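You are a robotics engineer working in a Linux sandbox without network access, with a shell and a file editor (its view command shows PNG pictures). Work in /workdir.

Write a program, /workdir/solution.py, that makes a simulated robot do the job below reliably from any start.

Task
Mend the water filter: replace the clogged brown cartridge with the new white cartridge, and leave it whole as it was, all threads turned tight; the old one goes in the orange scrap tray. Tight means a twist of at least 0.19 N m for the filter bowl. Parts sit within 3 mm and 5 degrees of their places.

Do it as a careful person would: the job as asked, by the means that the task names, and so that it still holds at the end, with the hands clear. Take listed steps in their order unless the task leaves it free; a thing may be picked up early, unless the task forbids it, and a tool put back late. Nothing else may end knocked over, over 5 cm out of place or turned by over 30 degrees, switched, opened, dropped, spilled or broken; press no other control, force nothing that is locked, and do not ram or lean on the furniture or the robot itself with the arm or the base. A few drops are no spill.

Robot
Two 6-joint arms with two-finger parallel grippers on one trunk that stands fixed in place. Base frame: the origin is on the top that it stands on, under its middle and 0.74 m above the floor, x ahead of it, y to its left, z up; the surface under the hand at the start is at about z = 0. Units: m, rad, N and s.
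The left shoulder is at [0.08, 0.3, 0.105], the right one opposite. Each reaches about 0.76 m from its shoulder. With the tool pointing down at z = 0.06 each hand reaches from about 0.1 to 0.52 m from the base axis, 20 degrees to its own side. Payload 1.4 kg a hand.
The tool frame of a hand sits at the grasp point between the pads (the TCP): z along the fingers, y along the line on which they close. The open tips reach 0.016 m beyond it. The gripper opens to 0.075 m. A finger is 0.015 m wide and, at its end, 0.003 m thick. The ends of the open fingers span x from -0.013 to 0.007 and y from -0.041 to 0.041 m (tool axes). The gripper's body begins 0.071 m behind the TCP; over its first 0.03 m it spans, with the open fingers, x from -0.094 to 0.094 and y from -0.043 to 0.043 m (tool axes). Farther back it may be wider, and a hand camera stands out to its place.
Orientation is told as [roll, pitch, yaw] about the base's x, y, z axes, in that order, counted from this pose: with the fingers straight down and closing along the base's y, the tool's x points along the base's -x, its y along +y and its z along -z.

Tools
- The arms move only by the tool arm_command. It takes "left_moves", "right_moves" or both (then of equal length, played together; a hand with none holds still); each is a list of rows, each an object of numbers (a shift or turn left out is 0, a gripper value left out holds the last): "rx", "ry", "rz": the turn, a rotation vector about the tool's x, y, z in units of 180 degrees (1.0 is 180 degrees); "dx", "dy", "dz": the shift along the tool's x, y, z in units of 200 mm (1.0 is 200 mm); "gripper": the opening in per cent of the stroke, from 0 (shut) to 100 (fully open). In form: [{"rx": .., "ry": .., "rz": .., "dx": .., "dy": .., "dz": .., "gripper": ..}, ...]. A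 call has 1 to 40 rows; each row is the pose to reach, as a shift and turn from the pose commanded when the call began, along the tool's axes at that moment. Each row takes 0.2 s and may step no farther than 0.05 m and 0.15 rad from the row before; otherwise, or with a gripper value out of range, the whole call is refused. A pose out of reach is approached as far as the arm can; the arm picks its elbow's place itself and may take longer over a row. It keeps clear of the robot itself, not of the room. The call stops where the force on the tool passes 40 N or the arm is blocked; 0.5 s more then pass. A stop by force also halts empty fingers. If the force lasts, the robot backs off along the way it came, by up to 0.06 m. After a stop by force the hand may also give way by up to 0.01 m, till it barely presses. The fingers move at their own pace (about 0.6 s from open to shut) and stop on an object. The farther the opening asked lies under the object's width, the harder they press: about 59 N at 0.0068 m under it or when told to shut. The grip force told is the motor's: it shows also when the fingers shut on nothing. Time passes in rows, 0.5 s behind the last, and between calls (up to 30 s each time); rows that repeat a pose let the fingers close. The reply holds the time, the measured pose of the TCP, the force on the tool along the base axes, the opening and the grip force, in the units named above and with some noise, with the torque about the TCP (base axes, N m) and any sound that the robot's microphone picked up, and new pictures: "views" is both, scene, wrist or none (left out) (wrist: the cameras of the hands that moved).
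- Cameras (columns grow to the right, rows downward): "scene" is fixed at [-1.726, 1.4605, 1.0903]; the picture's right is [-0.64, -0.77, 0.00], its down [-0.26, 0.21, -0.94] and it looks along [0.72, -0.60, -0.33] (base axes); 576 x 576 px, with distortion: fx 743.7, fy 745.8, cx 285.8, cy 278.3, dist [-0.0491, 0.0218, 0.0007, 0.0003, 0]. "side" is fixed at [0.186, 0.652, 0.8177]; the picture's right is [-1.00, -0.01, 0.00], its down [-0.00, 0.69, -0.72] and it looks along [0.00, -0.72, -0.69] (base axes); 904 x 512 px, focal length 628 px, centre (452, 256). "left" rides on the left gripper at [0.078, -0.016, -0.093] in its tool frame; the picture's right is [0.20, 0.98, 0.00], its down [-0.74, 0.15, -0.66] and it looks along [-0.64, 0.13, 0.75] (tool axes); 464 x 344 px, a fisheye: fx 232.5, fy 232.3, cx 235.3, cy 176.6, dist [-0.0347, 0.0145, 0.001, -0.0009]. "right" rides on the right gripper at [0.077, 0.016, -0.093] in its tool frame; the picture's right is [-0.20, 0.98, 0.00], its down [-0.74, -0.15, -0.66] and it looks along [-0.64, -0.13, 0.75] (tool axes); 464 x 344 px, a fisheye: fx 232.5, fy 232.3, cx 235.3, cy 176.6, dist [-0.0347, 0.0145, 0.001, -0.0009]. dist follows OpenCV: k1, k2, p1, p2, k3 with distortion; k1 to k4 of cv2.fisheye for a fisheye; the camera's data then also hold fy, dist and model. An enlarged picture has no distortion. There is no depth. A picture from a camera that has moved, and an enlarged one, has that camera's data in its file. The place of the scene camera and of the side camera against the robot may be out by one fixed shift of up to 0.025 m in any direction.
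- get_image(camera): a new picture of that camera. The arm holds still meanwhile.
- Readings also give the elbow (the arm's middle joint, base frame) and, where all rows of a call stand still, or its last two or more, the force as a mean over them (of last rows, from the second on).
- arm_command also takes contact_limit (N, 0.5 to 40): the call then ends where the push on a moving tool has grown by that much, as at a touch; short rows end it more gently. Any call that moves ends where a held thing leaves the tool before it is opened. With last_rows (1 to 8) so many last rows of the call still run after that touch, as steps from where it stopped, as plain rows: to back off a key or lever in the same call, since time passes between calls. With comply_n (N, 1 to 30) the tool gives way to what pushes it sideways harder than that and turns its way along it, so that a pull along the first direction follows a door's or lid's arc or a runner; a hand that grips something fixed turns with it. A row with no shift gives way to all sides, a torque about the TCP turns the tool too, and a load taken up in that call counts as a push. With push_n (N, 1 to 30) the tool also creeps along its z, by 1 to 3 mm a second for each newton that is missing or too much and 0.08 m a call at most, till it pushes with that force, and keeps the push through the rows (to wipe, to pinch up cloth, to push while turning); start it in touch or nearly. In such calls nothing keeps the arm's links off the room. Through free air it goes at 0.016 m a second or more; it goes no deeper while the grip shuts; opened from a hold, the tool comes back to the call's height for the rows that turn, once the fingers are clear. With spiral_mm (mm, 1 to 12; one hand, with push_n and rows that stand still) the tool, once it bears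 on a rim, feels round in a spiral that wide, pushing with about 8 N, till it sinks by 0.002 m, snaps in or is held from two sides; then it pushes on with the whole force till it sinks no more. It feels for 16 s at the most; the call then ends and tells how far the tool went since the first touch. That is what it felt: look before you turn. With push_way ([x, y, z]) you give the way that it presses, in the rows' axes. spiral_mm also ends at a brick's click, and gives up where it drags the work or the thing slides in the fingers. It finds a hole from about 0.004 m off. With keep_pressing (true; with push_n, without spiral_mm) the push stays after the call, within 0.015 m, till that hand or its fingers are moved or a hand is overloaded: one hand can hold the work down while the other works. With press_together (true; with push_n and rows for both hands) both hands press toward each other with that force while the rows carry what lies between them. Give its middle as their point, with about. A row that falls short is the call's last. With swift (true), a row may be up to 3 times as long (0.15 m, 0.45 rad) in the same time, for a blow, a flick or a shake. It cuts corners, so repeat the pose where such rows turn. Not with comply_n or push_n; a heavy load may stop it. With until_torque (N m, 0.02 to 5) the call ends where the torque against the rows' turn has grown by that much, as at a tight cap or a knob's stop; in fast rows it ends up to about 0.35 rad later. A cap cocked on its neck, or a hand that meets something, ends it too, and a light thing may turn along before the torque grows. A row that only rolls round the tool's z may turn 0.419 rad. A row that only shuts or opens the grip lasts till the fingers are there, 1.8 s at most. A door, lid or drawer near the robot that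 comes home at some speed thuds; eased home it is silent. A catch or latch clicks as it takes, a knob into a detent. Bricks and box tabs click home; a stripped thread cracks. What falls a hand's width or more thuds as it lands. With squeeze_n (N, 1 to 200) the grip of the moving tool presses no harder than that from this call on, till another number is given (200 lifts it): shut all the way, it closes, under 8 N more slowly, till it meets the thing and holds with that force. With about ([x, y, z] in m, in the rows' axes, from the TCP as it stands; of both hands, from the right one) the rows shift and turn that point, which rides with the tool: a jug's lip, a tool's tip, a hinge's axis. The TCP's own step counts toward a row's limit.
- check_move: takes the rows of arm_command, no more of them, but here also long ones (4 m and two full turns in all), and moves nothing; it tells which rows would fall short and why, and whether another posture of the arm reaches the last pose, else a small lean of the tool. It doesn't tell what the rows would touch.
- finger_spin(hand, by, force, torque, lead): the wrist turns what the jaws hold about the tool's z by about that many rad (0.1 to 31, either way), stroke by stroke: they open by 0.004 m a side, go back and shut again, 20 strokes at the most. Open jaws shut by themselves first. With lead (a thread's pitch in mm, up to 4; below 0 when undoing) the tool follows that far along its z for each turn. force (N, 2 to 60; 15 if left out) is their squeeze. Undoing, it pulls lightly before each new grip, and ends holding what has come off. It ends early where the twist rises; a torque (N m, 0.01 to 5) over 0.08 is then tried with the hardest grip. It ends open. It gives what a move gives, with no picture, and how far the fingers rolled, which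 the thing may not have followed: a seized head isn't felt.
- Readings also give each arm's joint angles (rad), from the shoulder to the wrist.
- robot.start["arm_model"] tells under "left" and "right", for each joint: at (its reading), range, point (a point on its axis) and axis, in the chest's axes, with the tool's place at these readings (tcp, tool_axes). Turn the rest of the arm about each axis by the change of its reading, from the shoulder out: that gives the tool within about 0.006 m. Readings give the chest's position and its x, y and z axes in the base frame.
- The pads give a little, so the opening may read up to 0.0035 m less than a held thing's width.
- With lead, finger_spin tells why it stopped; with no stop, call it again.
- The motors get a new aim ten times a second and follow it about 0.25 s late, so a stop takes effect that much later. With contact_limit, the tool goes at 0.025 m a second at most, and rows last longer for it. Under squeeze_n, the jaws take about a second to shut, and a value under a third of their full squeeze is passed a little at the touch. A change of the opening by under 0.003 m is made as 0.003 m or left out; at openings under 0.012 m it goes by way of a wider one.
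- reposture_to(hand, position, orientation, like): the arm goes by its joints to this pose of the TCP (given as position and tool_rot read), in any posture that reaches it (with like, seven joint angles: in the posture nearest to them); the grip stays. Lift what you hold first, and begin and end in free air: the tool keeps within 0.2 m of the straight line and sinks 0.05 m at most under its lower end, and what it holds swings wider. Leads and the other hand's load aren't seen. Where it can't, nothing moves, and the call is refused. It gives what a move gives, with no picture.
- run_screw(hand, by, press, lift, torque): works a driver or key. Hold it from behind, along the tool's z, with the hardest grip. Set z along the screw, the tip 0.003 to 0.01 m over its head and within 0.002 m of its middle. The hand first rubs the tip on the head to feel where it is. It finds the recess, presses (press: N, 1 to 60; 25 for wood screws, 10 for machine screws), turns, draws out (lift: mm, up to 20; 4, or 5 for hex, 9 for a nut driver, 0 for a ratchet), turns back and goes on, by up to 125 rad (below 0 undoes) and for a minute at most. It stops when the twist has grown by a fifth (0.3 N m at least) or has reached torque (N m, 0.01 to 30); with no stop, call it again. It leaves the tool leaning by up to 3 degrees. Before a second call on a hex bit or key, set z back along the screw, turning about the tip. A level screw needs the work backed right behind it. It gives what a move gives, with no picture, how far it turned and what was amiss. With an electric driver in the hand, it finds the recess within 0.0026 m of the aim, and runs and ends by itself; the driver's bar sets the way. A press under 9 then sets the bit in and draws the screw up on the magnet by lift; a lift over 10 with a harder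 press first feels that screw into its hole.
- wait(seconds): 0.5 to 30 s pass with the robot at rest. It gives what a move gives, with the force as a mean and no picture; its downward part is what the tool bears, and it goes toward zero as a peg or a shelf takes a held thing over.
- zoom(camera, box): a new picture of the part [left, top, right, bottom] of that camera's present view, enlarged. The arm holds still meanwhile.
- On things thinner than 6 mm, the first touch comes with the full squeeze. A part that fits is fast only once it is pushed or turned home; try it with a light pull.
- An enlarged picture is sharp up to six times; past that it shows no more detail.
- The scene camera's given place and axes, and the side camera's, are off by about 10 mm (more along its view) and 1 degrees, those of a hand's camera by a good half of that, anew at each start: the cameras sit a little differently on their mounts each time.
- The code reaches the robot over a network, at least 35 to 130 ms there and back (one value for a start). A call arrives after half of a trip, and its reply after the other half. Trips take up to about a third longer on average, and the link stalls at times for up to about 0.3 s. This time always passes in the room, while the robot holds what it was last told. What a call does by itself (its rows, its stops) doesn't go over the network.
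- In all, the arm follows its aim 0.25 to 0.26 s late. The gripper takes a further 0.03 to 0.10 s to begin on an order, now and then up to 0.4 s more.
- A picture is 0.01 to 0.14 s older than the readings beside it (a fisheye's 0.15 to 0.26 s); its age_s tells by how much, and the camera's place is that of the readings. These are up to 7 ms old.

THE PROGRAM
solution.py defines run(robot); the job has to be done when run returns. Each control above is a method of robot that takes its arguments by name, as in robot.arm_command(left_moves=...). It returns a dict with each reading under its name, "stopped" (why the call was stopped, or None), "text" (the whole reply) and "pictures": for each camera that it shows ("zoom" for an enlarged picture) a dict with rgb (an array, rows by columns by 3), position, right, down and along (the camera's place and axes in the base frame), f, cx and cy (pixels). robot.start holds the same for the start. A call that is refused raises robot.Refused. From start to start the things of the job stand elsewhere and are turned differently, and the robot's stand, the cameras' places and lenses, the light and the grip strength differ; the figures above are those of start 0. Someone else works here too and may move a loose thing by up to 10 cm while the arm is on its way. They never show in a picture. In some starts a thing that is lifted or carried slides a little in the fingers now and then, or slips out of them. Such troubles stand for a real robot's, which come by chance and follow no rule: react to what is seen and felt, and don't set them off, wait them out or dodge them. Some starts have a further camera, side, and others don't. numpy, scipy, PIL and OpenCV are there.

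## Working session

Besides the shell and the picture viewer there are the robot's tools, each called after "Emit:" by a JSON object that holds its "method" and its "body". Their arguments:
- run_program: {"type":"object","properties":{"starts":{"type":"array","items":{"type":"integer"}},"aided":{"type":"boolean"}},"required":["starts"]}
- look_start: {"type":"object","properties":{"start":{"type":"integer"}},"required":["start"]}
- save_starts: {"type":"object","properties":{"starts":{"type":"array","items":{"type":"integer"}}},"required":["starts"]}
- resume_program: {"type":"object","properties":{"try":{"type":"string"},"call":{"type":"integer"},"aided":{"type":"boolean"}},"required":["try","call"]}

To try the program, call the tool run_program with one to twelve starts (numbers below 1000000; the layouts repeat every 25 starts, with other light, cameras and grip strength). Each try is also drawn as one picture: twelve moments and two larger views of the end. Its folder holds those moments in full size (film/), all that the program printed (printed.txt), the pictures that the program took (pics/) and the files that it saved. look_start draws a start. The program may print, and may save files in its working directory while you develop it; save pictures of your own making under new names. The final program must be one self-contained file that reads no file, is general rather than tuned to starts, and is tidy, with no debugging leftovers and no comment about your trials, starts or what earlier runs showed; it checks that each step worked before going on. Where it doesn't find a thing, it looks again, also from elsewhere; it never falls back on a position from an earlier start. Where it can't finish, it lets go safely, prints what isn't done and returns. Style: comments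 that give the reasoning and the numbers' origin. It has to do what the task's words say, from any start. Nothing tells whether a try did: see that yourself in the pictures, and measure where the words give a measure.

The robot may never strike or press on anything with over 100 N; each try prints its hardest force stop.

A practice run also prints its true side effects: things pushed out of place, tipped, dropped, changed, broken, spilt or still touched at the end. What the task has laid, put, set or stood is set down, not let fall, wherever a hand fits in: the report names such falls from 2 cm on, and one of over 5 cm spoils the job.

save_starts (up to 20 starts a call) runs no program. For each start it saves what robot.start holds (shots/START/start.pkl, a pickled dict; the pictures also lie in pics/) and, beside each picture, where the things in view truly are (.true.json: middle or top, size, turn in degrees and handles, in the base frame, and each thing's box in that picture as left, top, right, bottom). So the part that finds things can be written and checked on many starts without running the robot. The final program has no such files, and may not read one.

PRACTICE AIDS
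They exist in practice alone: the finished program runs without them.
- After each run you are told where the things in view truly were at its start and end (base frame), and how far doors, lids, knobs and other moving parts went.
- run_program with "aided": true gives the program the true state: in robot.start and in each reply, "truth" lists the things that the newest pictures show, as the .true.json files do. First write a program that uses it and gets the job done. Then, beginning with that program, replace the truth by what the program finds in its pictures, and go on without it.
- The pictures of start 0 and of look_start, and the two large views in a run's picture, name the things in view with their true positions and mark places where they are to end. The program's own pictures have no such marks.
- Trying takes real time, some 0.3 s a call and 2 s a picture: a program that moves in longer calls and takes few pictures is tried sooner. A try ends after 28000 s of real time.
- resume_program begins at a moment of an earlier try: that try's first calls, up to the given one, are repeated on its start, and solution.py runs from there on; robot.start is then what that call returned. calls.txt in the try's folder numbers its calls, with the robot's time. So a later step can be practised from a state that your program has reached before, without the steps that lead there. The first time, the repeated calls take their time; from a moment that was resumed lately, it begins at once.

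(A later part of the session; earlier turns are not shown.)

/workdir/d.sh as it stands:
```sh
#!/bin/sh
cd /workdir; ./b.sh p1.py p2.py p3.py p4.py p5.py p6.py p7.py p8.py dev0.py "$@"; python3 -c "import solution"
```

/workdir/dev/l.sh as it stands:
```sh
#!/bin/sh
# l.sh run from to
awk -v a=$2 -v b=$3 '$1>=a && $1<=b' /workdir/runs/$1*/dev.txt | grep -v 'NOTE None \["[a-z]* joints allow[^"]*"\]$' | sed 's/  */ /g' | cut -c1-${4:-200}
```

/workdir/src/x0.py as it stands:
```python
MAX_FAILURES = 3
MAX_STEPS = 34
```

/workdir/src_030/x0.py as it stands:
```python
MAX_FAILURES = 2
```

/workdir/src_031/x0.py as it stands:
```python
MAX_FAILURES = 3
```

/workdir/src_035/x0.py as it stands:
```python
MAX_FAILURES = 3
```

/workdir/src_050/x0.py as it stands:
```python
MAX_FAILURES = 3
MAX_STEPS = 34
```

Emit:
{"method": "resume_program", "body": {"try": "050_start238", "call": 542, "aided": true}}

```text
start 238: the program ran to its end; ended at 1016 s after 222 calls; force stops 0; side effects: none; picture: runs/051_start238/film.png
truly, at the start (base frame, m): white cartridge middle [0.016, -0.158, 0.016], turned 136.0 degrees; mesh screen middle [0.165, 0.03, 0.076], turned -90.0 degrees; resin cartridge middle [0.165, 0.03, 0.093], turned -90.0 degrees; mesh screen middle [0.165, 0.03, 0.111], turned -90.0 degrees; carbon cartridge middle [0.165, 0.03, 0.128], turned -90.0 degrees; top strainer middle [0.165, 0.03, 0.146], turned -90.0 degrees; filter bowl middle [0.165, 0.03, 0.107], turned -90.0 degrees; clogged brown cartridge middle [0.165, 0.03, 0.058], turned -90.0 degrees; orange scrap tray top [0.197, -0.236, 0.004], turned -114.0 degrees; orange scrap tray middle [0.197, -0.236, 0.014], turned -114.0 degrees; filter leaflet middle [0.449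, -0.014, 0.133], turned -96.0 degrees
truly, at the end (base frame, m): white cartridge middle [0.266, 0.118, 0.026], turned 140.0 degrees; mesh screen middle [0.27, 0.113, 0.01], turned -20.0 degrees; resin cartridge middle [0.38, 0.359, 0.016], turned -35.0 degrees; mesh screen middle [0.38, 0.359, 0.034], turned -35.0 degrees; carbon cartridge middle [0.38, 0.359, 0.051], turned -33.0 degrees; top strainer middle [0.38, 0.359, 0.069], turned -33.0 degrees; filter bowl middle [0.262, 0.252, 0.073], turned 143.0 degrees; clogged brown cartridge middle [0.195, -0.236, 0.02], turned 5.0 degrees; orange scrap tray top [0.197, -0.236, 0.004], turned -114.0 degrees; orange scrap tray middle [0.197, -0.236, 0.014], turned -114.0 degrees
Trying again the white cartridge didn't stay square on the filter
Trying again: the left hand was stopped as it drew back: stopped in row 6 (left hand): the held thing left the tool; the commanded pose is now the measured one.
Planning anew: the white cartridge isn't in sight.
Planning anew: the white cartridge isn't in sight.
Planning anew: the white cartridge isn't in sight.
Planning anew: the white cartridge isn't in sight.
Planning anew: the white cartridge stands 0.162 m from where it was seen.
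Planning anew: the white cartridge isn't in sight.
Planning anew: the white cartridge isn't in sight.
Planning anew: the white cartridge isn't in sight.
Not done, since the white cartridge isn't in sight: the filter lacks the white cartridge, lower mesh, resin cartridge, upper mesh, carbon cartridge, strainer, bowl.
```

```bash
cd /workdir; sh dev/l.sh 051_start238 0 545 230
```

```text
 518 0.0 > inspect left white cartridge
 519 0.0 LOOK l tray(197 -236 14 t0) resi(380 359 16 t0) brow(195 -236 20 t180) mesh(380 359 34 t0) carb(380 359 51 t0) whit(167 41 63 t14) top (380 359 69 t0) bowl(262 252 73 t0 y143) mesh(169 45 80 t14)
 519 0.0 fit 0.55 L1.12 at [154.2 21.6 4.0] moved [-3.7 -9.2 4.0] lean [2.4 2.1] <- fit_widely
 519 0.0 fit 0.55 L1.12 at [154.2 21.6 4.0] moved [-21.7 -9.2 4.0] lean [2.4 2.1] <- fit_widely
 519 0.0 fit 0.55 L1.12 at [154.2 21.6 4.0] moved [-3.7 -27.2 4.0] lean [2.4 2.2] <- fit_widely
 519 0.0 fit 0.55 L1.12 at [154.2 21.6 4.1] moved [-3.7 -9.2 -13.9] lean [2.4 2.1] <- fit_widely
 519 0.0 fit 0.54 L1.12 at [154.2 21.5 4.0] moved [14.3 -9.2 4.0] lean [2.3 2.1] <- fit_widely
 519 0.0 fit 0.55 L1.12 at [154.2 21.6 4.0] moved [-3.7 8.8 4.0] lean [2.4 2.1] <- fit_widely
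 519 0.0 fit 0.55 L1.12 at [154.2 21.5 3.9] moved [-3.7 -9.3 21.9] lean [2.4 2.1] <- fit_widely
 519 0.0 fit 0.81 L0.38 at [157.2 30.8 50.5] moved [1.3 7.6 4.6] lean [5.6 14.6] <- fit_widely
 519 0.0 > close_in left white cartridge 0.0416
 520 672.6 . l n5 p [163.5 60.4 130.5] aim-p [-0.2 -2.9 -0.1] [-1.4 0.2 0.0] F [ 0.2 -2.3 2.3] T [40.0 -30.0 40.0] gap 74.9 Y143/73
 521 672.6 LOOK l tray(197 -236 14 t0) resi(380 359 16 t0) brow(195 -236 20 t180) mesh(380 359 34 t0) carb(380 359 51 t0) whit(167 41 63 t14) top (380 359 69 t0) bowl(262 252 73 t0 y143) mesh(169 45 80 t14)
 521 672.6 fit 0.81 L0.38 at [158.7 29.1 52.8] moved [1.5 -1.7 2.3] lean [5.5 14.8] <- follow
 522 674.1 . l n4 p [163.0 48.7 112.2] aim-p [-1.1 -3.2 -0.5] [-0.4 0.4 0.6] F [0.2 1.9 1.5] T [60.0 -10.0 0.0] gap 74.9 Y143/73
 523 674.1 LOOK l tray(197 -236 14 t0) resi(380 359 16 t0) brow(195 -236 20 t180) mesh(380 359 34 t0) carb(380 359 51 t0) whit(167 41 63 t14) top (380 359 69 t0) bowl(262 252 73 t0 y143) mesh(169 45 80 t14)
 523 674.1 fit 0.81 L0.37 at [157.8 29.8 52.1] moved [-0.9 0.7 -0.7] lean [5.5 14.8] <- follow
 524 675.5 . l n4 p [160.4 39.7 93.2] aim-p [2.3 -0.6 -1.1] [-0.0 -0.3 0.7] F [ 1. -0.2 1.2] T [10.0 30.0 -80.0] gap 74.9 Y143/73
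 525 675.5 LOOK l tray(197 -236 14 t0) resi(380 359 16 t0) brow(195 -236 20 t180) mesh(380 359 34 t0) carb(380 359 51 t0) whit(167 41 63 t14) top (380 359 69 t0) bowl(262 252 73 t0 y143) mesh(169 45 80 t14)
 525 675.5 fit 0.79 L0.36 at [158.8 30.9 51.7] moved [1.0 1.1 -0.3] lean [5.4 14.9] <- follow
 526 676.6 . l n2 p [163.8 41.2 93.1] aim-p [-0.7 0.6 0.3] [-0.3 0.1 -0.3] F [ 0.3 -2.7 -0.3] T [30.0 -30.0 50.0] gap 74.9 Y143/73
 527 676.6 LOOK l tray(197 -236 14 t0) resi(380 359 16 t0) brow(195 -236 20 t180) mesh(380 359 34 t0) carb(380 359 51 t0) whit(167 41 63 t14) top (380 359 69 t0) bowl(262 252 73 t0 y143) mesh(169 45 80 t14)
 527 676.6 fit 0.84 L0.37 at [159.5 31.8 52.3] moved [0.7 0.9 0.6] lean [5.6 15.0] <- follow
 528 677.7 . l n2 p [162.9 44.6 93.0] aim-p [-0.9 1.1 0.5] [0.3 0.5 -0.3] F [ 0.7 -2.9 0.5] T [-10.0 -30.0 30.0] gap 74.9 Y143/73
 529 677.7 LOOK l tray(197 -236 14 t0) resi(380 359 16 t0) brow(195 -236 20 t180) mesh(380 359 34 t0) carb(380 359 51 t0) whit(167 41 63 t14) top (380 359 69 t0) bowl(262 252 73 t0 y143) mesh(169 45 80 t14)
 529 677.7 fit 0.82 L0.37 at [159.2 31.9 52.4] moved [-0.3 0.2 0.1] lean [5.7 15.0] <- follow
 530 678.8 . l n2 p [162.8 44.7 93.0] aim-p [-1.0 0.6 0.3] [0.4 0.7 -0.3] F [ 0.8 -3.2 0.7] T [-20.0 -40.0 80.0] gap 74.9 Y143/73
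 531 678.8 LOOK l tray(197 -236 14 t0) resi(380 359 16 t0) brow(195 -236 20 t180) mesh(380 359 34 t0) carb(380 359 51 t0) whit(167 41 63 t14) top (380 359 69 t0) bowl(262 252 73 t0 y143) mesh(169 45 80 t14)
 531 678.8 fit 0.80 L0.37 at [159.3 31.9 52.4] moved [0.0 -0.0 -0.1] lean [5.7 15.0] <- follow
 532 679.9 . l n2 p [162.5 44.5 93.6] aim-p [-0.9 1.0 -0.4] [0.5 0.4 -0.4] F [-1.7 2. -1.6] T [-20.0 -40.0 10.0] gap 74.9 Y143/73
 533 679.9 LOOK l tray(197 -236 14 t0) resi(380 359 16 t0) brow(195 -236 20 t180) mesh(380 359 34 t0) carb(380 359 51 t0) whit(167 41 63 t14) top (380 359 69 t0) bowl(262 252 73 t0 y143) mesh(169 45 80 t14)
 533 679.9 fit 0.79 L0.37 at [159.5 31.7 51.9] moved [0.2 -0.1 -0.5] lean [5.6 15.2] <- follow
 534 681.0 . l n2 p [162.7 42.8 94.4] aim-p [1.5 0.0 -1.5] [0.1 -0.4 0.0] F [-2.4 2.4 -1.8] T [-30.0 20.0 20.0] gap 74.9 Y143/73
 535 681.0 LOOK l tray(197 -236 14 t0) resi(380 359 16 t0) brow(195 -236 20 t180) mesh(380 359 34 t0) carb(380 359 51 t0) whit(167 41 63 t14) top (380 359 69 t0) bowl(262 252 73 t0 y143) mesh(169 45 80 t14)
 535 681.0 fit 0.78 L0.37 at [159.0 31.3 52.3] moved [-0.5 -0.4 0.4] lean [5.5 15.2] <- follow
 536 682.7 . l n1 g0 30 p [162.7 42.9 94.5] aim-p [1.5 -0.1 -1.6] [0.2 -0.4 0.0] F [ 0.8 -1.5 0.5] T [0.0 10.0 10.0] gap 53.4 Y143/73
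 537 682.7 LOOK l tray(197 -236 14 t0) resi(380 359 16 t0) brow(195 -236 20 t180) mesh(380 359 34 t0) carb(380 359 51 t0) whit(167 41 63 t14) top (380 359 69 t0) bowl(262 252 73 t0 y143) mesh(168 45 80 t14)
 537 682.7 fit 0.81 L0.31 at [158.7 31.8 52.7] moved [-0.2 0.5 0.5] lean [5.5 15.0] <- follow
 537 682.7 ! TROUBLE the white cartridge didn't stay square on the filter
 537 682.7 > recover
 538 684.8 NOTE stopped in row 6 (left hand): the held thing left the tool; the commanded pose is now the measured one ['stopped in row 6 (left hand): the held thing left the tool; the commanded pose is now the measured one']
 538 684.8 . l n6 p [163.2 44.3 140.7] aim-p [0.0 0.0 0.0] [0.0 0.0 0.0] F [-0.7 0.1 -1.7] T [-80.0 10.0 10.0] gap 33.5 Y143/73
 538 684.8 ! TROUBLE the left hand was stopped as it drew back: stopped in row 6 (left hand): the held thing left the tool; the commanded pose is now the measured one
 538 684.8 > recover
 538 684.8 > lose left
 538 684.8 > withdraw left
 539 685.6 . l n1 p [163.0 44.4 141.1] aim-p [0.2 -0.1 -0.4] [0.0 0.0 0.0] F [ 0.1 0.4 -0.1] T [0.0 20.0 -10.0] gap 13.7 Y143/73
 540 686.8 . l n1 g100 200 p [162.9 44.4 141.1] aim-p [0.3 -0.1 -0.4] [0.0 0.0 0.0] F [0.6 0. 0. ] T [20.0 10.0 50.0] gap 74.9 Y143/73
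 541 688.9 . l n8 p [165.1 68.8 194.8] aim-p [-0.9 2.1 1.4] [-0.2 0.3 -0.5] F [ 0. -0.4 -1.4] T [-10.0 -60.0 20.0] gap 74.9 Y143/73
 542 688.9 LOOK l mesh(270 113 10 t161) tray(197 -236 14 t0) resi(380 359 16 t0) brow(195 -236 20 t180) whit(266 118 26 t161) mesh(380 359 34 t0) carb(380 359 51 t0) top (380 359 69 t0) bowl(262 252 73 t0 y143)
 542 688.9 fit 0.64 L1.14 at [154.7 19.0 7.4] moved [-3.3 -11.7 7.4] lean [2.1 2.1] <- fit_widely
 542 688.9 fit 0.64 L1.14 at [154.7 19.0 7.4] moved [-21.3 -11.8 7.4] lean [2.2 2.1] <- fit_widely
 542 688.9 fit 0.63 L1.14 at [154.7 19.0 7.4] moved [-3.3 -29.8 7.4] lean [2.1 2.2] <- fit_widely
 542 688.9 fit 0.63 L1.14 at [154.6 19.2 7.6] moved [-3.3 -11.6 -10.4] lean [2.1 2.1] <- fit_widely
 542 688.9 fit 0.64 L1.14 at [154.7 19.0 7.3] moved [14.7 -11.8 7.3] lean [1.9 2.1] <- fit_widely
 542 688.9 fit 0.63 L1.14 at [154.6 19.0 7.4] moved [-3.3 6.3 7.4] lean [2.1 2.1] <- fit_widely
 542 688.9 fit 0.64 L1.14 at [154.7 18.8 7.1] moved [-3.2 -12.0 25.1] lean [2.0 2.3] <- fit_widely
 542 688.9 fit 0.82 L1.00 at [154.6 19.0 7.4] moved [-3.3 -11.8 7.4] lean [2.1 2.2] <- fit_widely
 542 688.9 > seek white cartridge
 544 696.1 . l n26 p [320.8 299.7 328.8] aim-p [-0.8 0.3 1.2] [-0.2 -0.0 0.8] F [ 0.1 -0.4 -2.4] T [20.0 -10.0 -60.0] gap 74.9 Y143/73
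```

```bash
cd /workdir; cat dev/q13.py; python3 dev/q13.py 2>&1 | cut -c1-260 | tail -50; ls -d runs/0[3-5]*/dev.txt | wc -l
```

```text
# all slip-outs in the logs: the context and where the thing ended
import glob,re,sys
n=0
for f in sorted(glob.glob('/workdir/runs/*/dev.txt')):
    if f[14:17]<'024': continue
    L=[re.sub(' +',' ',l) for l in open(f)]; n+=1; step=''; last=-99
    for i,l in enumerate(L):
        if 'STEP' in l: step=L[i+1].strip()[:70] if i+1<len(L) else ''
        if ('left the' in l or 'leaves' in l or 'slipped' in l or 'thud' in l) and i-last>6:
            last=i; nx=next((x for x in L[i:] if 'LOOK' in x),'')
            print(f[14:-8],'|',step,'|',l.strip()[:150],'|',re.findall(r'\w+\(-?\d+ -?\d+ -?\d+ t[1-9]\d+',nx))
print(n)
029_start26 | 262 367.6 > pull_apart right | 291 398.0 NOTE None ['heard: thud', 'hardest press of base, trunk or arm so far: 98 N'] | ['mesh(138 -24 351 t90']
029_start33 | 282 392.6 > pull_apart left | 314 425.6 NOTE stopped in row 2 (right hand): the held thing left the tool; the commanded pose is now the measured one ['heard: thud', 'stopped in row | ['mesh(150 83 353 t89']
030_start37 | 376 494.1 > take white cartridge whi+low left h0.033/t36 -2.8466 | 395 516.1 NOTE stopped in row 3 (left hand): the held thing left the tool; the commanded pose is now the measured one ['stopped in row 3 (left hand):  | []
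031_start67 | 462 646.0 > set_aside left | 491 674.9 NOTE None ['heard: thud, thud'] | ['resi(617 1258 -714 t88', 'carb(161 878 -714 t87', 'mesh(623 1242 -713 t88', 'brow(288 -376 20 t180']
031_start67 | 462 646.0 > set_aside left | 496 679.2 NOTE None ['heard: thud'] | ['resi(617 1258 -714 t88', 'carb(161 878 -714 t87', 'mesh(623 1242 -713 t88', 'brow(288 -376 20 t180']
031_start74 | 688 842.1 > stack right filter 1.6655 | 693 858.2 NOTE None ['heard: thud'] | []
035_start136 | 326 432.1 > set_aside left | 328 439.6 NOTE stopped in row 29 (left hand): the held thing left the tool; the commanded pose is now the measured one ['stopped in row 29 (left hand) | []
036_start171 | 349 437.4 > set_aside left | 354 448.2 NOTE stopped in row 1 (left hand): the held thing left the tool; the commanded pose is now the measured one ['stopped in row 1 (left hand):  | []
041_start184 | 385 475.8 > take filter bro+low left h0.033/t10 -0.0672 | 402 496.3 NOTE stopped in row 5 (left hand): the held thing left the tool; the commanded pose is now the measured one ['stopped in row 5 (left hand):  | []
041_start184 | 528 651.9 > take white cartridge whi+low left h0.033/t10 -1.2627 | 543 664.3 NOTE stopped in row 9 (left hand): the held thing left the tool; the commanded pose is now the measured one ['stopped in row 9 (left hand):  | ['brow(174 -23 20 t180']
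041_start194 | 506 624.2 > stack left filter -0.0943 | 508 626.5 NOTE stopped in row 5 (left hand): the held thing left the tool; the commanded pose is now the measured one ['stopped in row 5 (left hand):  | ['brow(159 -108 20 t180']
050_start238 | 597 720.6 > stack left filter -1.2385 | 632 750.8 NOTE None ['heard: thud'] | ['mesh(185 173 10 t161', 'brow(195 -236 20 t180', 'carb(202 279 26 t88', 'resi(180 170 27 t161', 'mesh(174 168 43 t161', 'whit(168 165 59 t161']
050_start238 | 792 928.1 > stack right filter 0.9091 | 794 931.2 NOTE stopped in row 5 (right hand): the held thing left the tool; the commanded pose is now the measured one ['stopped in row 5 (right hand) | ['mesh(219 188 10 t161', 'brow(195 -236 20 t180', 'c
051_start238 |  | 538 684.8 NOTE stopped in row 6 (left hand): the held thing left the tool; the commanded pose is now the measured one ['stopped in row 6 (left hand):  | ['mesh(270 113 10 t161', 'brow(195 -236 20 t180', 'whit(266 118 26 t161']
126
110
```

```bash
cd /workdir; rm -rf src_051; cp -r src src_051; ./d.sh x0.py; df -h /workdir | tail -1
```

```text
/dev/vda        252G   12G   71G  14% /
```

Emit:
{"method": "run_program", "body": {"starts": [249,250,251,252,253,254,255,256,257,258,259,260], "aided": true}}

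```text
start 249: the program ran to its end; ended at 852 s after 642 calls; force stops 0; side effects: none; picture: runs/052_start249/film.png
truly, at the start (base frame, m): white cartridge middle [0.188, -0.045, 0.016], turned 95.0 degrees; mesh screen middle [0.165, 0.13, 0.076], turned -90.0 degrees; resin cartridge middle [0.165, 0.13, 0.093], turned -90.0 degrees; mesh screen middle [0.165, 0.13, 0.111], turned -90.0 degrees; carbon cartridge middle [0.165, 0.13, 0.128], turned -90.0 degrees; top strainer middle [0.165, 0.13, 0.146], turned -90.0 degrees; filter bowl middle [0.165, 0.13, 0.107], turned -90.0 degrees; clogged brown cartridge middle [0.165, 0.13, 0.058], turned -90.0 degrees; orange scrap tray top [0.208, -0.185, 0.004], turned -93.0 degrees; filter leaflet middle [0.482, 0.26, 0.133], turned -85.0 degrees; orange scrap tray middle [0.208, -0.185, 0.014], turned -93.0 degrees
truly, at the end (base frame, m): 
The filter is whole and tight. The brown cartridge is in the tray.

start 250: the program ran to its end; ended at 1160 s after 912 calls; force stops 0; side effects: none; picture: runs/052_start250/film.png
truly, at the start (base frame, m): white cartridge middle [0.204, -0.325, 0.016], turned 175.0 degrees; mesh screen middle [0.165, -0.17, 0.076], turned -90.0 degrees; resin cartridge middle [0.165, -0.17, 0.093], turned -90.0 degrees; mesh screen middle [0.165, -0.17, 0.111], turned -90.0 degrees; carbon cartridge middle [0.165, -0.17, 0.128], turned -90.0 degrees; top strainer middle [0.165, -0.17, 0.146], turned -90.0 degrees; filter bowl middle [0.165, -0.17, 0.107], turned -90.0 degrees; clogged brown cartridge middle [0.165, -0.17, 0.058], turned -90.0 degrees; orange scrap tray top [0.141, -0.47, 0.004], turned -70.0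 degrees; filter leaflet middle [0.425, -0.291, 0.133], turned -81.0 degrees; orange scrap tray middle [0.141, -0.47, 0.014], turned -70.0 degrees
truly, at the end (base frame, m): 
Trying again: the right arm was stopped on its way: stopped in row 5 (right hand): the held thing left the tool; the commanded pose is now the measured one.
The filter is whole and tight. The brown cartridge is in the tray.

start 251: the program ran to its end; ended at 1063 s after 764 calls; force stops 0; side effects: none; picture: runs/052_start251/film.png
truly, at the start (base frame, m): white cartridge middle [0.218, -0.14, 0.016], turned -98.0 degrees; mesh screen middle [0.4, -0.279, 0.076], turned 135.0 degrees; resin cartridge middle [0.4, -0.279, 0.093], turned 135.0 degrees; mesh screen middle [0.4, -0.279, 0.111], turned 135.0 degrees; carbon cartridge middle [0.4, -0.279, 0.128], turned 135.0 degrees; top strainer middle [0.4, -0.279, 0.146], turned 135.0 degrees; filter bowl middle [0.4, -0.279, 0.107], turned 135.0 degrees; clogged brown cartridge middle [0.4, -0.279, 0.058], turned 135.0 degrees; orange scrap tray top [0.38, -0.028, 0.004], turned -41.0 degrees; filter leaflet middle [0.243, -0.589, 0.133], turned 131.0 degrees; orange scrap tray middle [0.38, -0.028, 0.014], turned -41.0 degrees
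truly, at the end (base frame, m): 
Trying again: the brown cartridge didn't come away in the other hand.
Planning anew: the brown cartridge has fallen off the mesh.
Planning anew: the brown cartridge isn't in sight.
Planning anew: the brown cartridge stands 0.038 m from where it was seen.
Trying again: the bowl didn't come up.
The filter is whole and tight. The brown cartridge is in the tray.

start 252: the simulator could not run this start; take another

start 253: the program ran to its end; ended at 1092 s after 881 calls; force stops 0; side effects: none; picture: runs/052_start253/film.png
truly, at the start (base frame, m): white cartridge middle [0.021, 0.09, 0.016], turned 175.0 degrees; mesh screen middle [0.165, 0.23, 0.076], turned -90.0 degrees; resin cartridge middle [0.165, 0.229, 0.093], turned -91.0 degrees; mesh screen middle [0.166, 0.229, 0.111], turned -91.0 degrees; carbon cartridge middle [0.166, 0.228, 0.128], turned -94.0 degrees; top strainer middle [0.166, 0.229, 0.146], turned -93.0 degrees; filter bowl middle [0.165, 0.23, 0.107], turned -87.0 degrees; clogged brown cartridge middle [0.165, 0.23, 0.058], turned -90.0 degrees; filter leaflet middle [0.417, 0.342, 0.133], turned -70.0 degrees; orange scrap tray middle [0.219, -0.097, 0.014], turned -112.0 degrees
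truly, at the end (base frame, m): 
Planning anew: the white cartridge stands 0.015 m from where it was seen.
The filter is whole and tight. The brown cartridge is in the tray.

start 254: the program ran to its end; ended at 1005 s after 787 calls; force stops 0; side effects: none; picture: runs/052_start254/film.png
truly, at the start (base frame, m): white cartridge middle [0.139, -0.047, 0.016], turned 175.0 degrees; mesh screen middle [0.165, 0.13, 0.076], turned -90.0 degrees; resin cartridge middle [0.165, 0.13, 0.093], turned -90.0 degrees; mesh screen middle [0.165, 0.13, 0.111], turned -90.0 degrees; carbon cartridge middle [0.165, 0.13, 0.128], turned -90.0 degrees; top strainer middle [0.165, 0.13, 0.146], turned -90.0 degrees; filter bowl middle [0.165, 0.13, 0.107], turned -90.0 degrees; clogged brown cartridge middle [0.165, 0.13, 0.058], turned -90.0 degrees; orange scrap tray top [0.274, -0.156, 0.004], turned -119.0 degrees; filter leaflet middle [0.489, 0.22, 0.133], turned -89.0 degrees; orange scrap tray middle [0.274, -0.156, 0.014], turned -119.0 degrees
truly, at the end (base frame, m): white cartridge middle [0.165, 0.13, 0.058], turned -168.0 degrees; mesh screen middle [0.165, 0.13, 0.076], turned -92.0 degrees; resin cartridge middle [0.165, 0.131, 0.093], turned -98.0 degrees; mesh screen middle [0.165, 0.131, 0.111], turned -98.0 degrees; carbon cartridge middle [0.165, 0.131, 0.128], turned -99.0 degrees; top strainer middle [0.165, 0.131, 0.146], turned -99.0 degrees; filter bowl middle [0.165, 0.13, 0.107], turned -73.0 degrees; clogged brown cartridge middle [0.276, -0.154, 0.02], turned 65.0 degrees; orange scrap tray top [0.274, -0.156, 0.004], turned -119.0 degrees; filter leaflet middle [0.489, 0.22, 0.133], turned -89.0 degrees;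 orange scrap tray middle [0.274, -0.156, 0.014], turned -119.0 degrees
The filter is whole and tight. The brown cartridge is in the tray.

start 255: the program ran to its end; ended at 931 s after 724 calls; force stops 0; side effects: none; picture: runs/052_start255/film.png
truly, at the start (base frame, m): white cartridge middle [0.018, 0.125, 0.016], turned -115.0 degrees; mesh screen middle [0.165, 0.13, 0.076], turned -90.0 degrees; resin cartridge middle [0.165, 0.13, 0.093], turned -90.0 degrees; mesh screen middle [0.165, 0.13, 0.111], turned -90.0 degrees; carbon cartridge middle [0.165, 0.13, 0.128], turned -90.0 degrees; top strainer middle [0.165, 0.13, 0.146], turned -90.0 degrees; filter bowl middle [0.165, 0.13, 0.107], turned -90.0 degrees; clogged brown cartridge middle [0.165, 0.13, 0.058], turned -90.0 degrees; orange scrap tray top [0.17, -0.08, 0.004], turned -75.0 degrees; filter leaflet middle [0.409, 0.033, 0.133], turned -101.0 degrees; orange scrap tray middle [0.17, -0.08, 0.014], turned -75.0 degrees
truly, at the end (base frame, m): white cartridge middle [0.165, 0.129, 0.058], turned -82.0 degrees; mesh screen middle [0.166, 0.129, 0.076], turned -65.0 degrees; resin cartridge middle [0.166, 0.13, 0.093], turned -92.0 degrees; mesh screen middle [0.166, 0.13, 0.111], turned -92.0 degrees; carbon cartridge middle [0.166, 0.13, 0.128], turned -92.0 degrees; top strainer middle [0.166, 0.13, 0.146], turned -92.0 degrees; filter bowl middle [0.165, 0.13, 0.107], turned -75.0 degrees; clogged brown cartridge middle [0.172, -0.08, 0.02], turned 91.0 degrees; orange scrap tray top [0.17, -0.08, 0.004], turned -75.0 degrees
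The filter is whole and tight. The brown cartridge is in the tray.

start 256: the program ran to its end; ended at 825 s after 557 calls; force stops 0; side effects: none; picture: runs/052_start256/film.png
truly, at the start (base frame, m): white cartridge middle [0.07, -0.084, 0.016], turned 20.0 degrees; mesh screen middle [0.165, 0.03, 0.076], turned -90.0 degrees; resin cartridge middle [0.165, 0.03, 0.093], turned -90.0 degrees; mesh screen middle [0.165, 0.03, 0.111], turned -90.0 degrees; carbon cartridge middle [0.165, 0.03, 0.128], turned -90.0 degrees; top strainer middle [0.165, 0.03, 0.146], turned -90.0 degrees; filter bowl middle [0.165, 0.03, 0.107], turned -90.0 degrees; clogged brown cartridge middle [0.165, 0.03, 0.058], turned -90.0 degrees; orange scrap tray top [0.249, -0.182, 0.004], turned 90.0 degrees; orange scrap tray middle [0.249, -0.182, 0.014], turned 90.0 degrees; filter leaflet middle [0.503, -0.001, 0.133], turned -94.0 degrees
truly, at the end (base frame, m): 
The filter is whole and tight. The brown cartridge is in the tray.

start 257: the program ran to its end; ended at 1062 s after 885 calls; force stops 0; side effects: none; picture: runs/052_start257/film.png
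truly, at the start (base frame, m): white cartridge middle [0.03, -0.14, 0.016], turned -74.0 degrees; mesh screen middle [0.165, -0.07, 0.076], turned -90.0 degrees; resin cartridge middle [0.165, -0.07, 0.093], turned -90.0 degrees; mesh screen middle [0.165, -0.07, 0.111], turned -90.0 degrees; carbon cartridge middle [0.165, -0.07, 0.128], turned -90.0 degrees; top strainer middle [0.165, -0.07, 0.146], turned -90.0 degrees; filter bowl middle [0.165, -0.07, 0.107], turned -90.0 degrees; clogged brown cartridge middle [0.165, -0.07, 0.058], turned -90.0 degrees; orange scrap tray top [0.222, -0.35, 0.004], turned -62.0 degrees; orange scrap tray middle [0.222, -0.35, 0.014], turned -62.0 degrees; filter leaflet middle [0.432, -0.135, 0.133], turned -89.0 degrees
truly, at the end (base frame, m): white cartridge middle [0.165, -0.069, 0.058], turned -82.0 degrees; mesh screen middle [0.165, -0.07, 0.076], turned -85.0 degrees; resin cartridge middle [0.165, -0.07, 0.093], turned -89.0 degrees; mesh screen middle [0.165, -0.07, 0.111], turned -89.0 degrees; carbon cartridge middle [0.165, -0.071, 0.128], turned -88.0 degrees; top strainer middle [0.165, -0.071, 0.146], turned -88.0 degrees; filter bowl middle [0.165, -0.07, 0.107], turned -56.0 degrees; clogged brown cartridge middle [0.22, -0.35, 0.02], turned -29.0 degrees; orange scrap tray top [0.222, -0.35, 0.004], turned -62.0 degrees; orange scrap tray middle [0.222, -0.35, 0.014], turned -62.0 degrees; filter leaflet middle [0.432, -0.135, 0.133], turned -89.0 degrees
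Planning anew: the white cartridge stands 0.037 m from where it was seen.
Planning anew: the white cartridge stands 0.027 m from where it was seen.
The filter is whole and tight. The brown cartridge is in the tray.

start 258: the program ran to its end; ended at 945 s after 808 calls; force stops 0; side effects: none; picture: runs/052_start258/film.png
truly, at the start (base frame, m): white cartridge middle [0.151, -0.113, 0.016], turned -131.0 degrees; mesh screen middle [0.165, 0.13, 0.076], turned -90.0 degrees; resin cartridge middle [0.165, 0.13, 0.093], turned -90.0 degrees; mesh screen middle [0.165, 0.13, 0.111], turned -90.0 degrees; carbon cartridge middle [0.165, 0.13, 0.128], turned -90.0 degrees; top strainer middle [0.165, 0.13, 0.146], turned -90.0 degrees; filter bowl middle [0.165, 0.13, 0.107], turned -90.0 degrees; clogged brown cartridge middle [0.165, 0.13, 0.058], turned -90.0 degrees; orange scrap tray top [0.282, -0.196, 0.004], turned -75.0 degrees; filter leaflet middle [0.463, 0.232, 0.133], turned -85.0 degrees; orange scrap tray middle [0.282, -0.196, 0.014], turned -75.0 degrees
truly, at the end (base frame, m): white cartridge middle [0.165, 0.129, 0.058], turned -111.0 degrees; mesh screen middle [0.165, 0.13, 0.076], turned -92.0 degrees; resin cartridge middle [0.165, 0.13, 0.093], turned -87.0 degrees; mesh screen middle [0.165, 0.13, 0.111], turned -87.0 degrees; carbon cartridge middle [0.165, 0.129, 0.128], turned -85.0 degrees; top strainer middle [0.165, 0.129, 0.146], turned -85.0 degrees; filter bowl middle [0.165, 0.13, 0.107], turned 12.0 degrees; clogged brown cartridge middle [0.28, -0.195, 0.02], turned 58.0 degrees; orange scrap tray top [0.282, -0.196, 0.004], turned -75.0 degrees; filter leaflet middle [0.463, 0.232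, 0.133], turned -85.0 degrees; orange scrap tray middle [0.282, -0.196, 0.014], turned -75.0 degrees
The filter is whole and tight. The brown cartridge is in the tray.

start 259: the program ran to its end; ended at 1014 s after 833 calls; force stops 0; side effects: none; picture: runs/052_start259/film.png
truly, at the start (base frame, m): white cartridge middle [0.044, 0.143, 0.016], turned 126.0 degrees; mesh screen middle [0.165, 0.23, 0.076], turned -90.0 degrees; resin cartridge middle [0.165, 0.229, 0.093], turned -91.0 degrees; mesh screen middle [0.166, 0.229, 0.111], turned -91.0 degrees; carbon cartridge middle [0.166, 0.228, 0.128], turned -94.0 degrees; top strainer middle [0.166, 0.229, 0.146], turned -93.0 degrees; filter bowl middle [0.165, 0.23, 0.107], turned -87.0 degrees; clogged brown cartridge middle [0.165, 0.23, 0.058], turned -90.0 degrees; filter leaflet middle [0.415, 0.351, 0.133], turned -89.0 degrees; orange scrap tray middle [0.174, -0.022, 0.014], turned 20.0 degrees
truly, at the end (base frame, m): 
Trying again: the right hand stays 0.0027 m off its place at the filter.
The filter is whole and tight. The brown cartridge is in the tray.

start 260: the program ran to its end; ended at 923 s after 734 calls; force stops 0; side effects: none; picture: runs/052_start260/film.png
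truly, at the start (base frame, m): white cartridge middle [0.133, -0.06, 0.016], turned 57.0 degrees; mesh screen middle [0.165, 0.13, 0.076], turned -90.0 degrees; resin cartridge middle [0.165, 0.13, 0.093], turned -90.0 degrees; mesh screen middle [0.165, 0.13, 0.111], turned -90.0 degrees; carbon cartridge middle [0.165, 0.13, 0.128], turned -90.0 degrees; top strainer middle [0.165, 0.13, 0.146], turned -90.0 degrees; filter bowl middle [0.165, 0.13, 0.107], turned -90.0 degrees; clogged brown cartridge middle [0.165, 0.13, 0.058], turned -90.0 degrees; orange scrap tray top [0.203, -0.193, 0.004], turned -99.0 degrees; orange scrap tray middle [0.203, -0.193, 0.014], turned -99.0 degrees; filter leaflet middle [0.419, 0.067, 0.133], turned -85.0 degrees
truly, at the end (base frame, m): 
The filter is whole and tight. The brown cartridge is in the tray.
```

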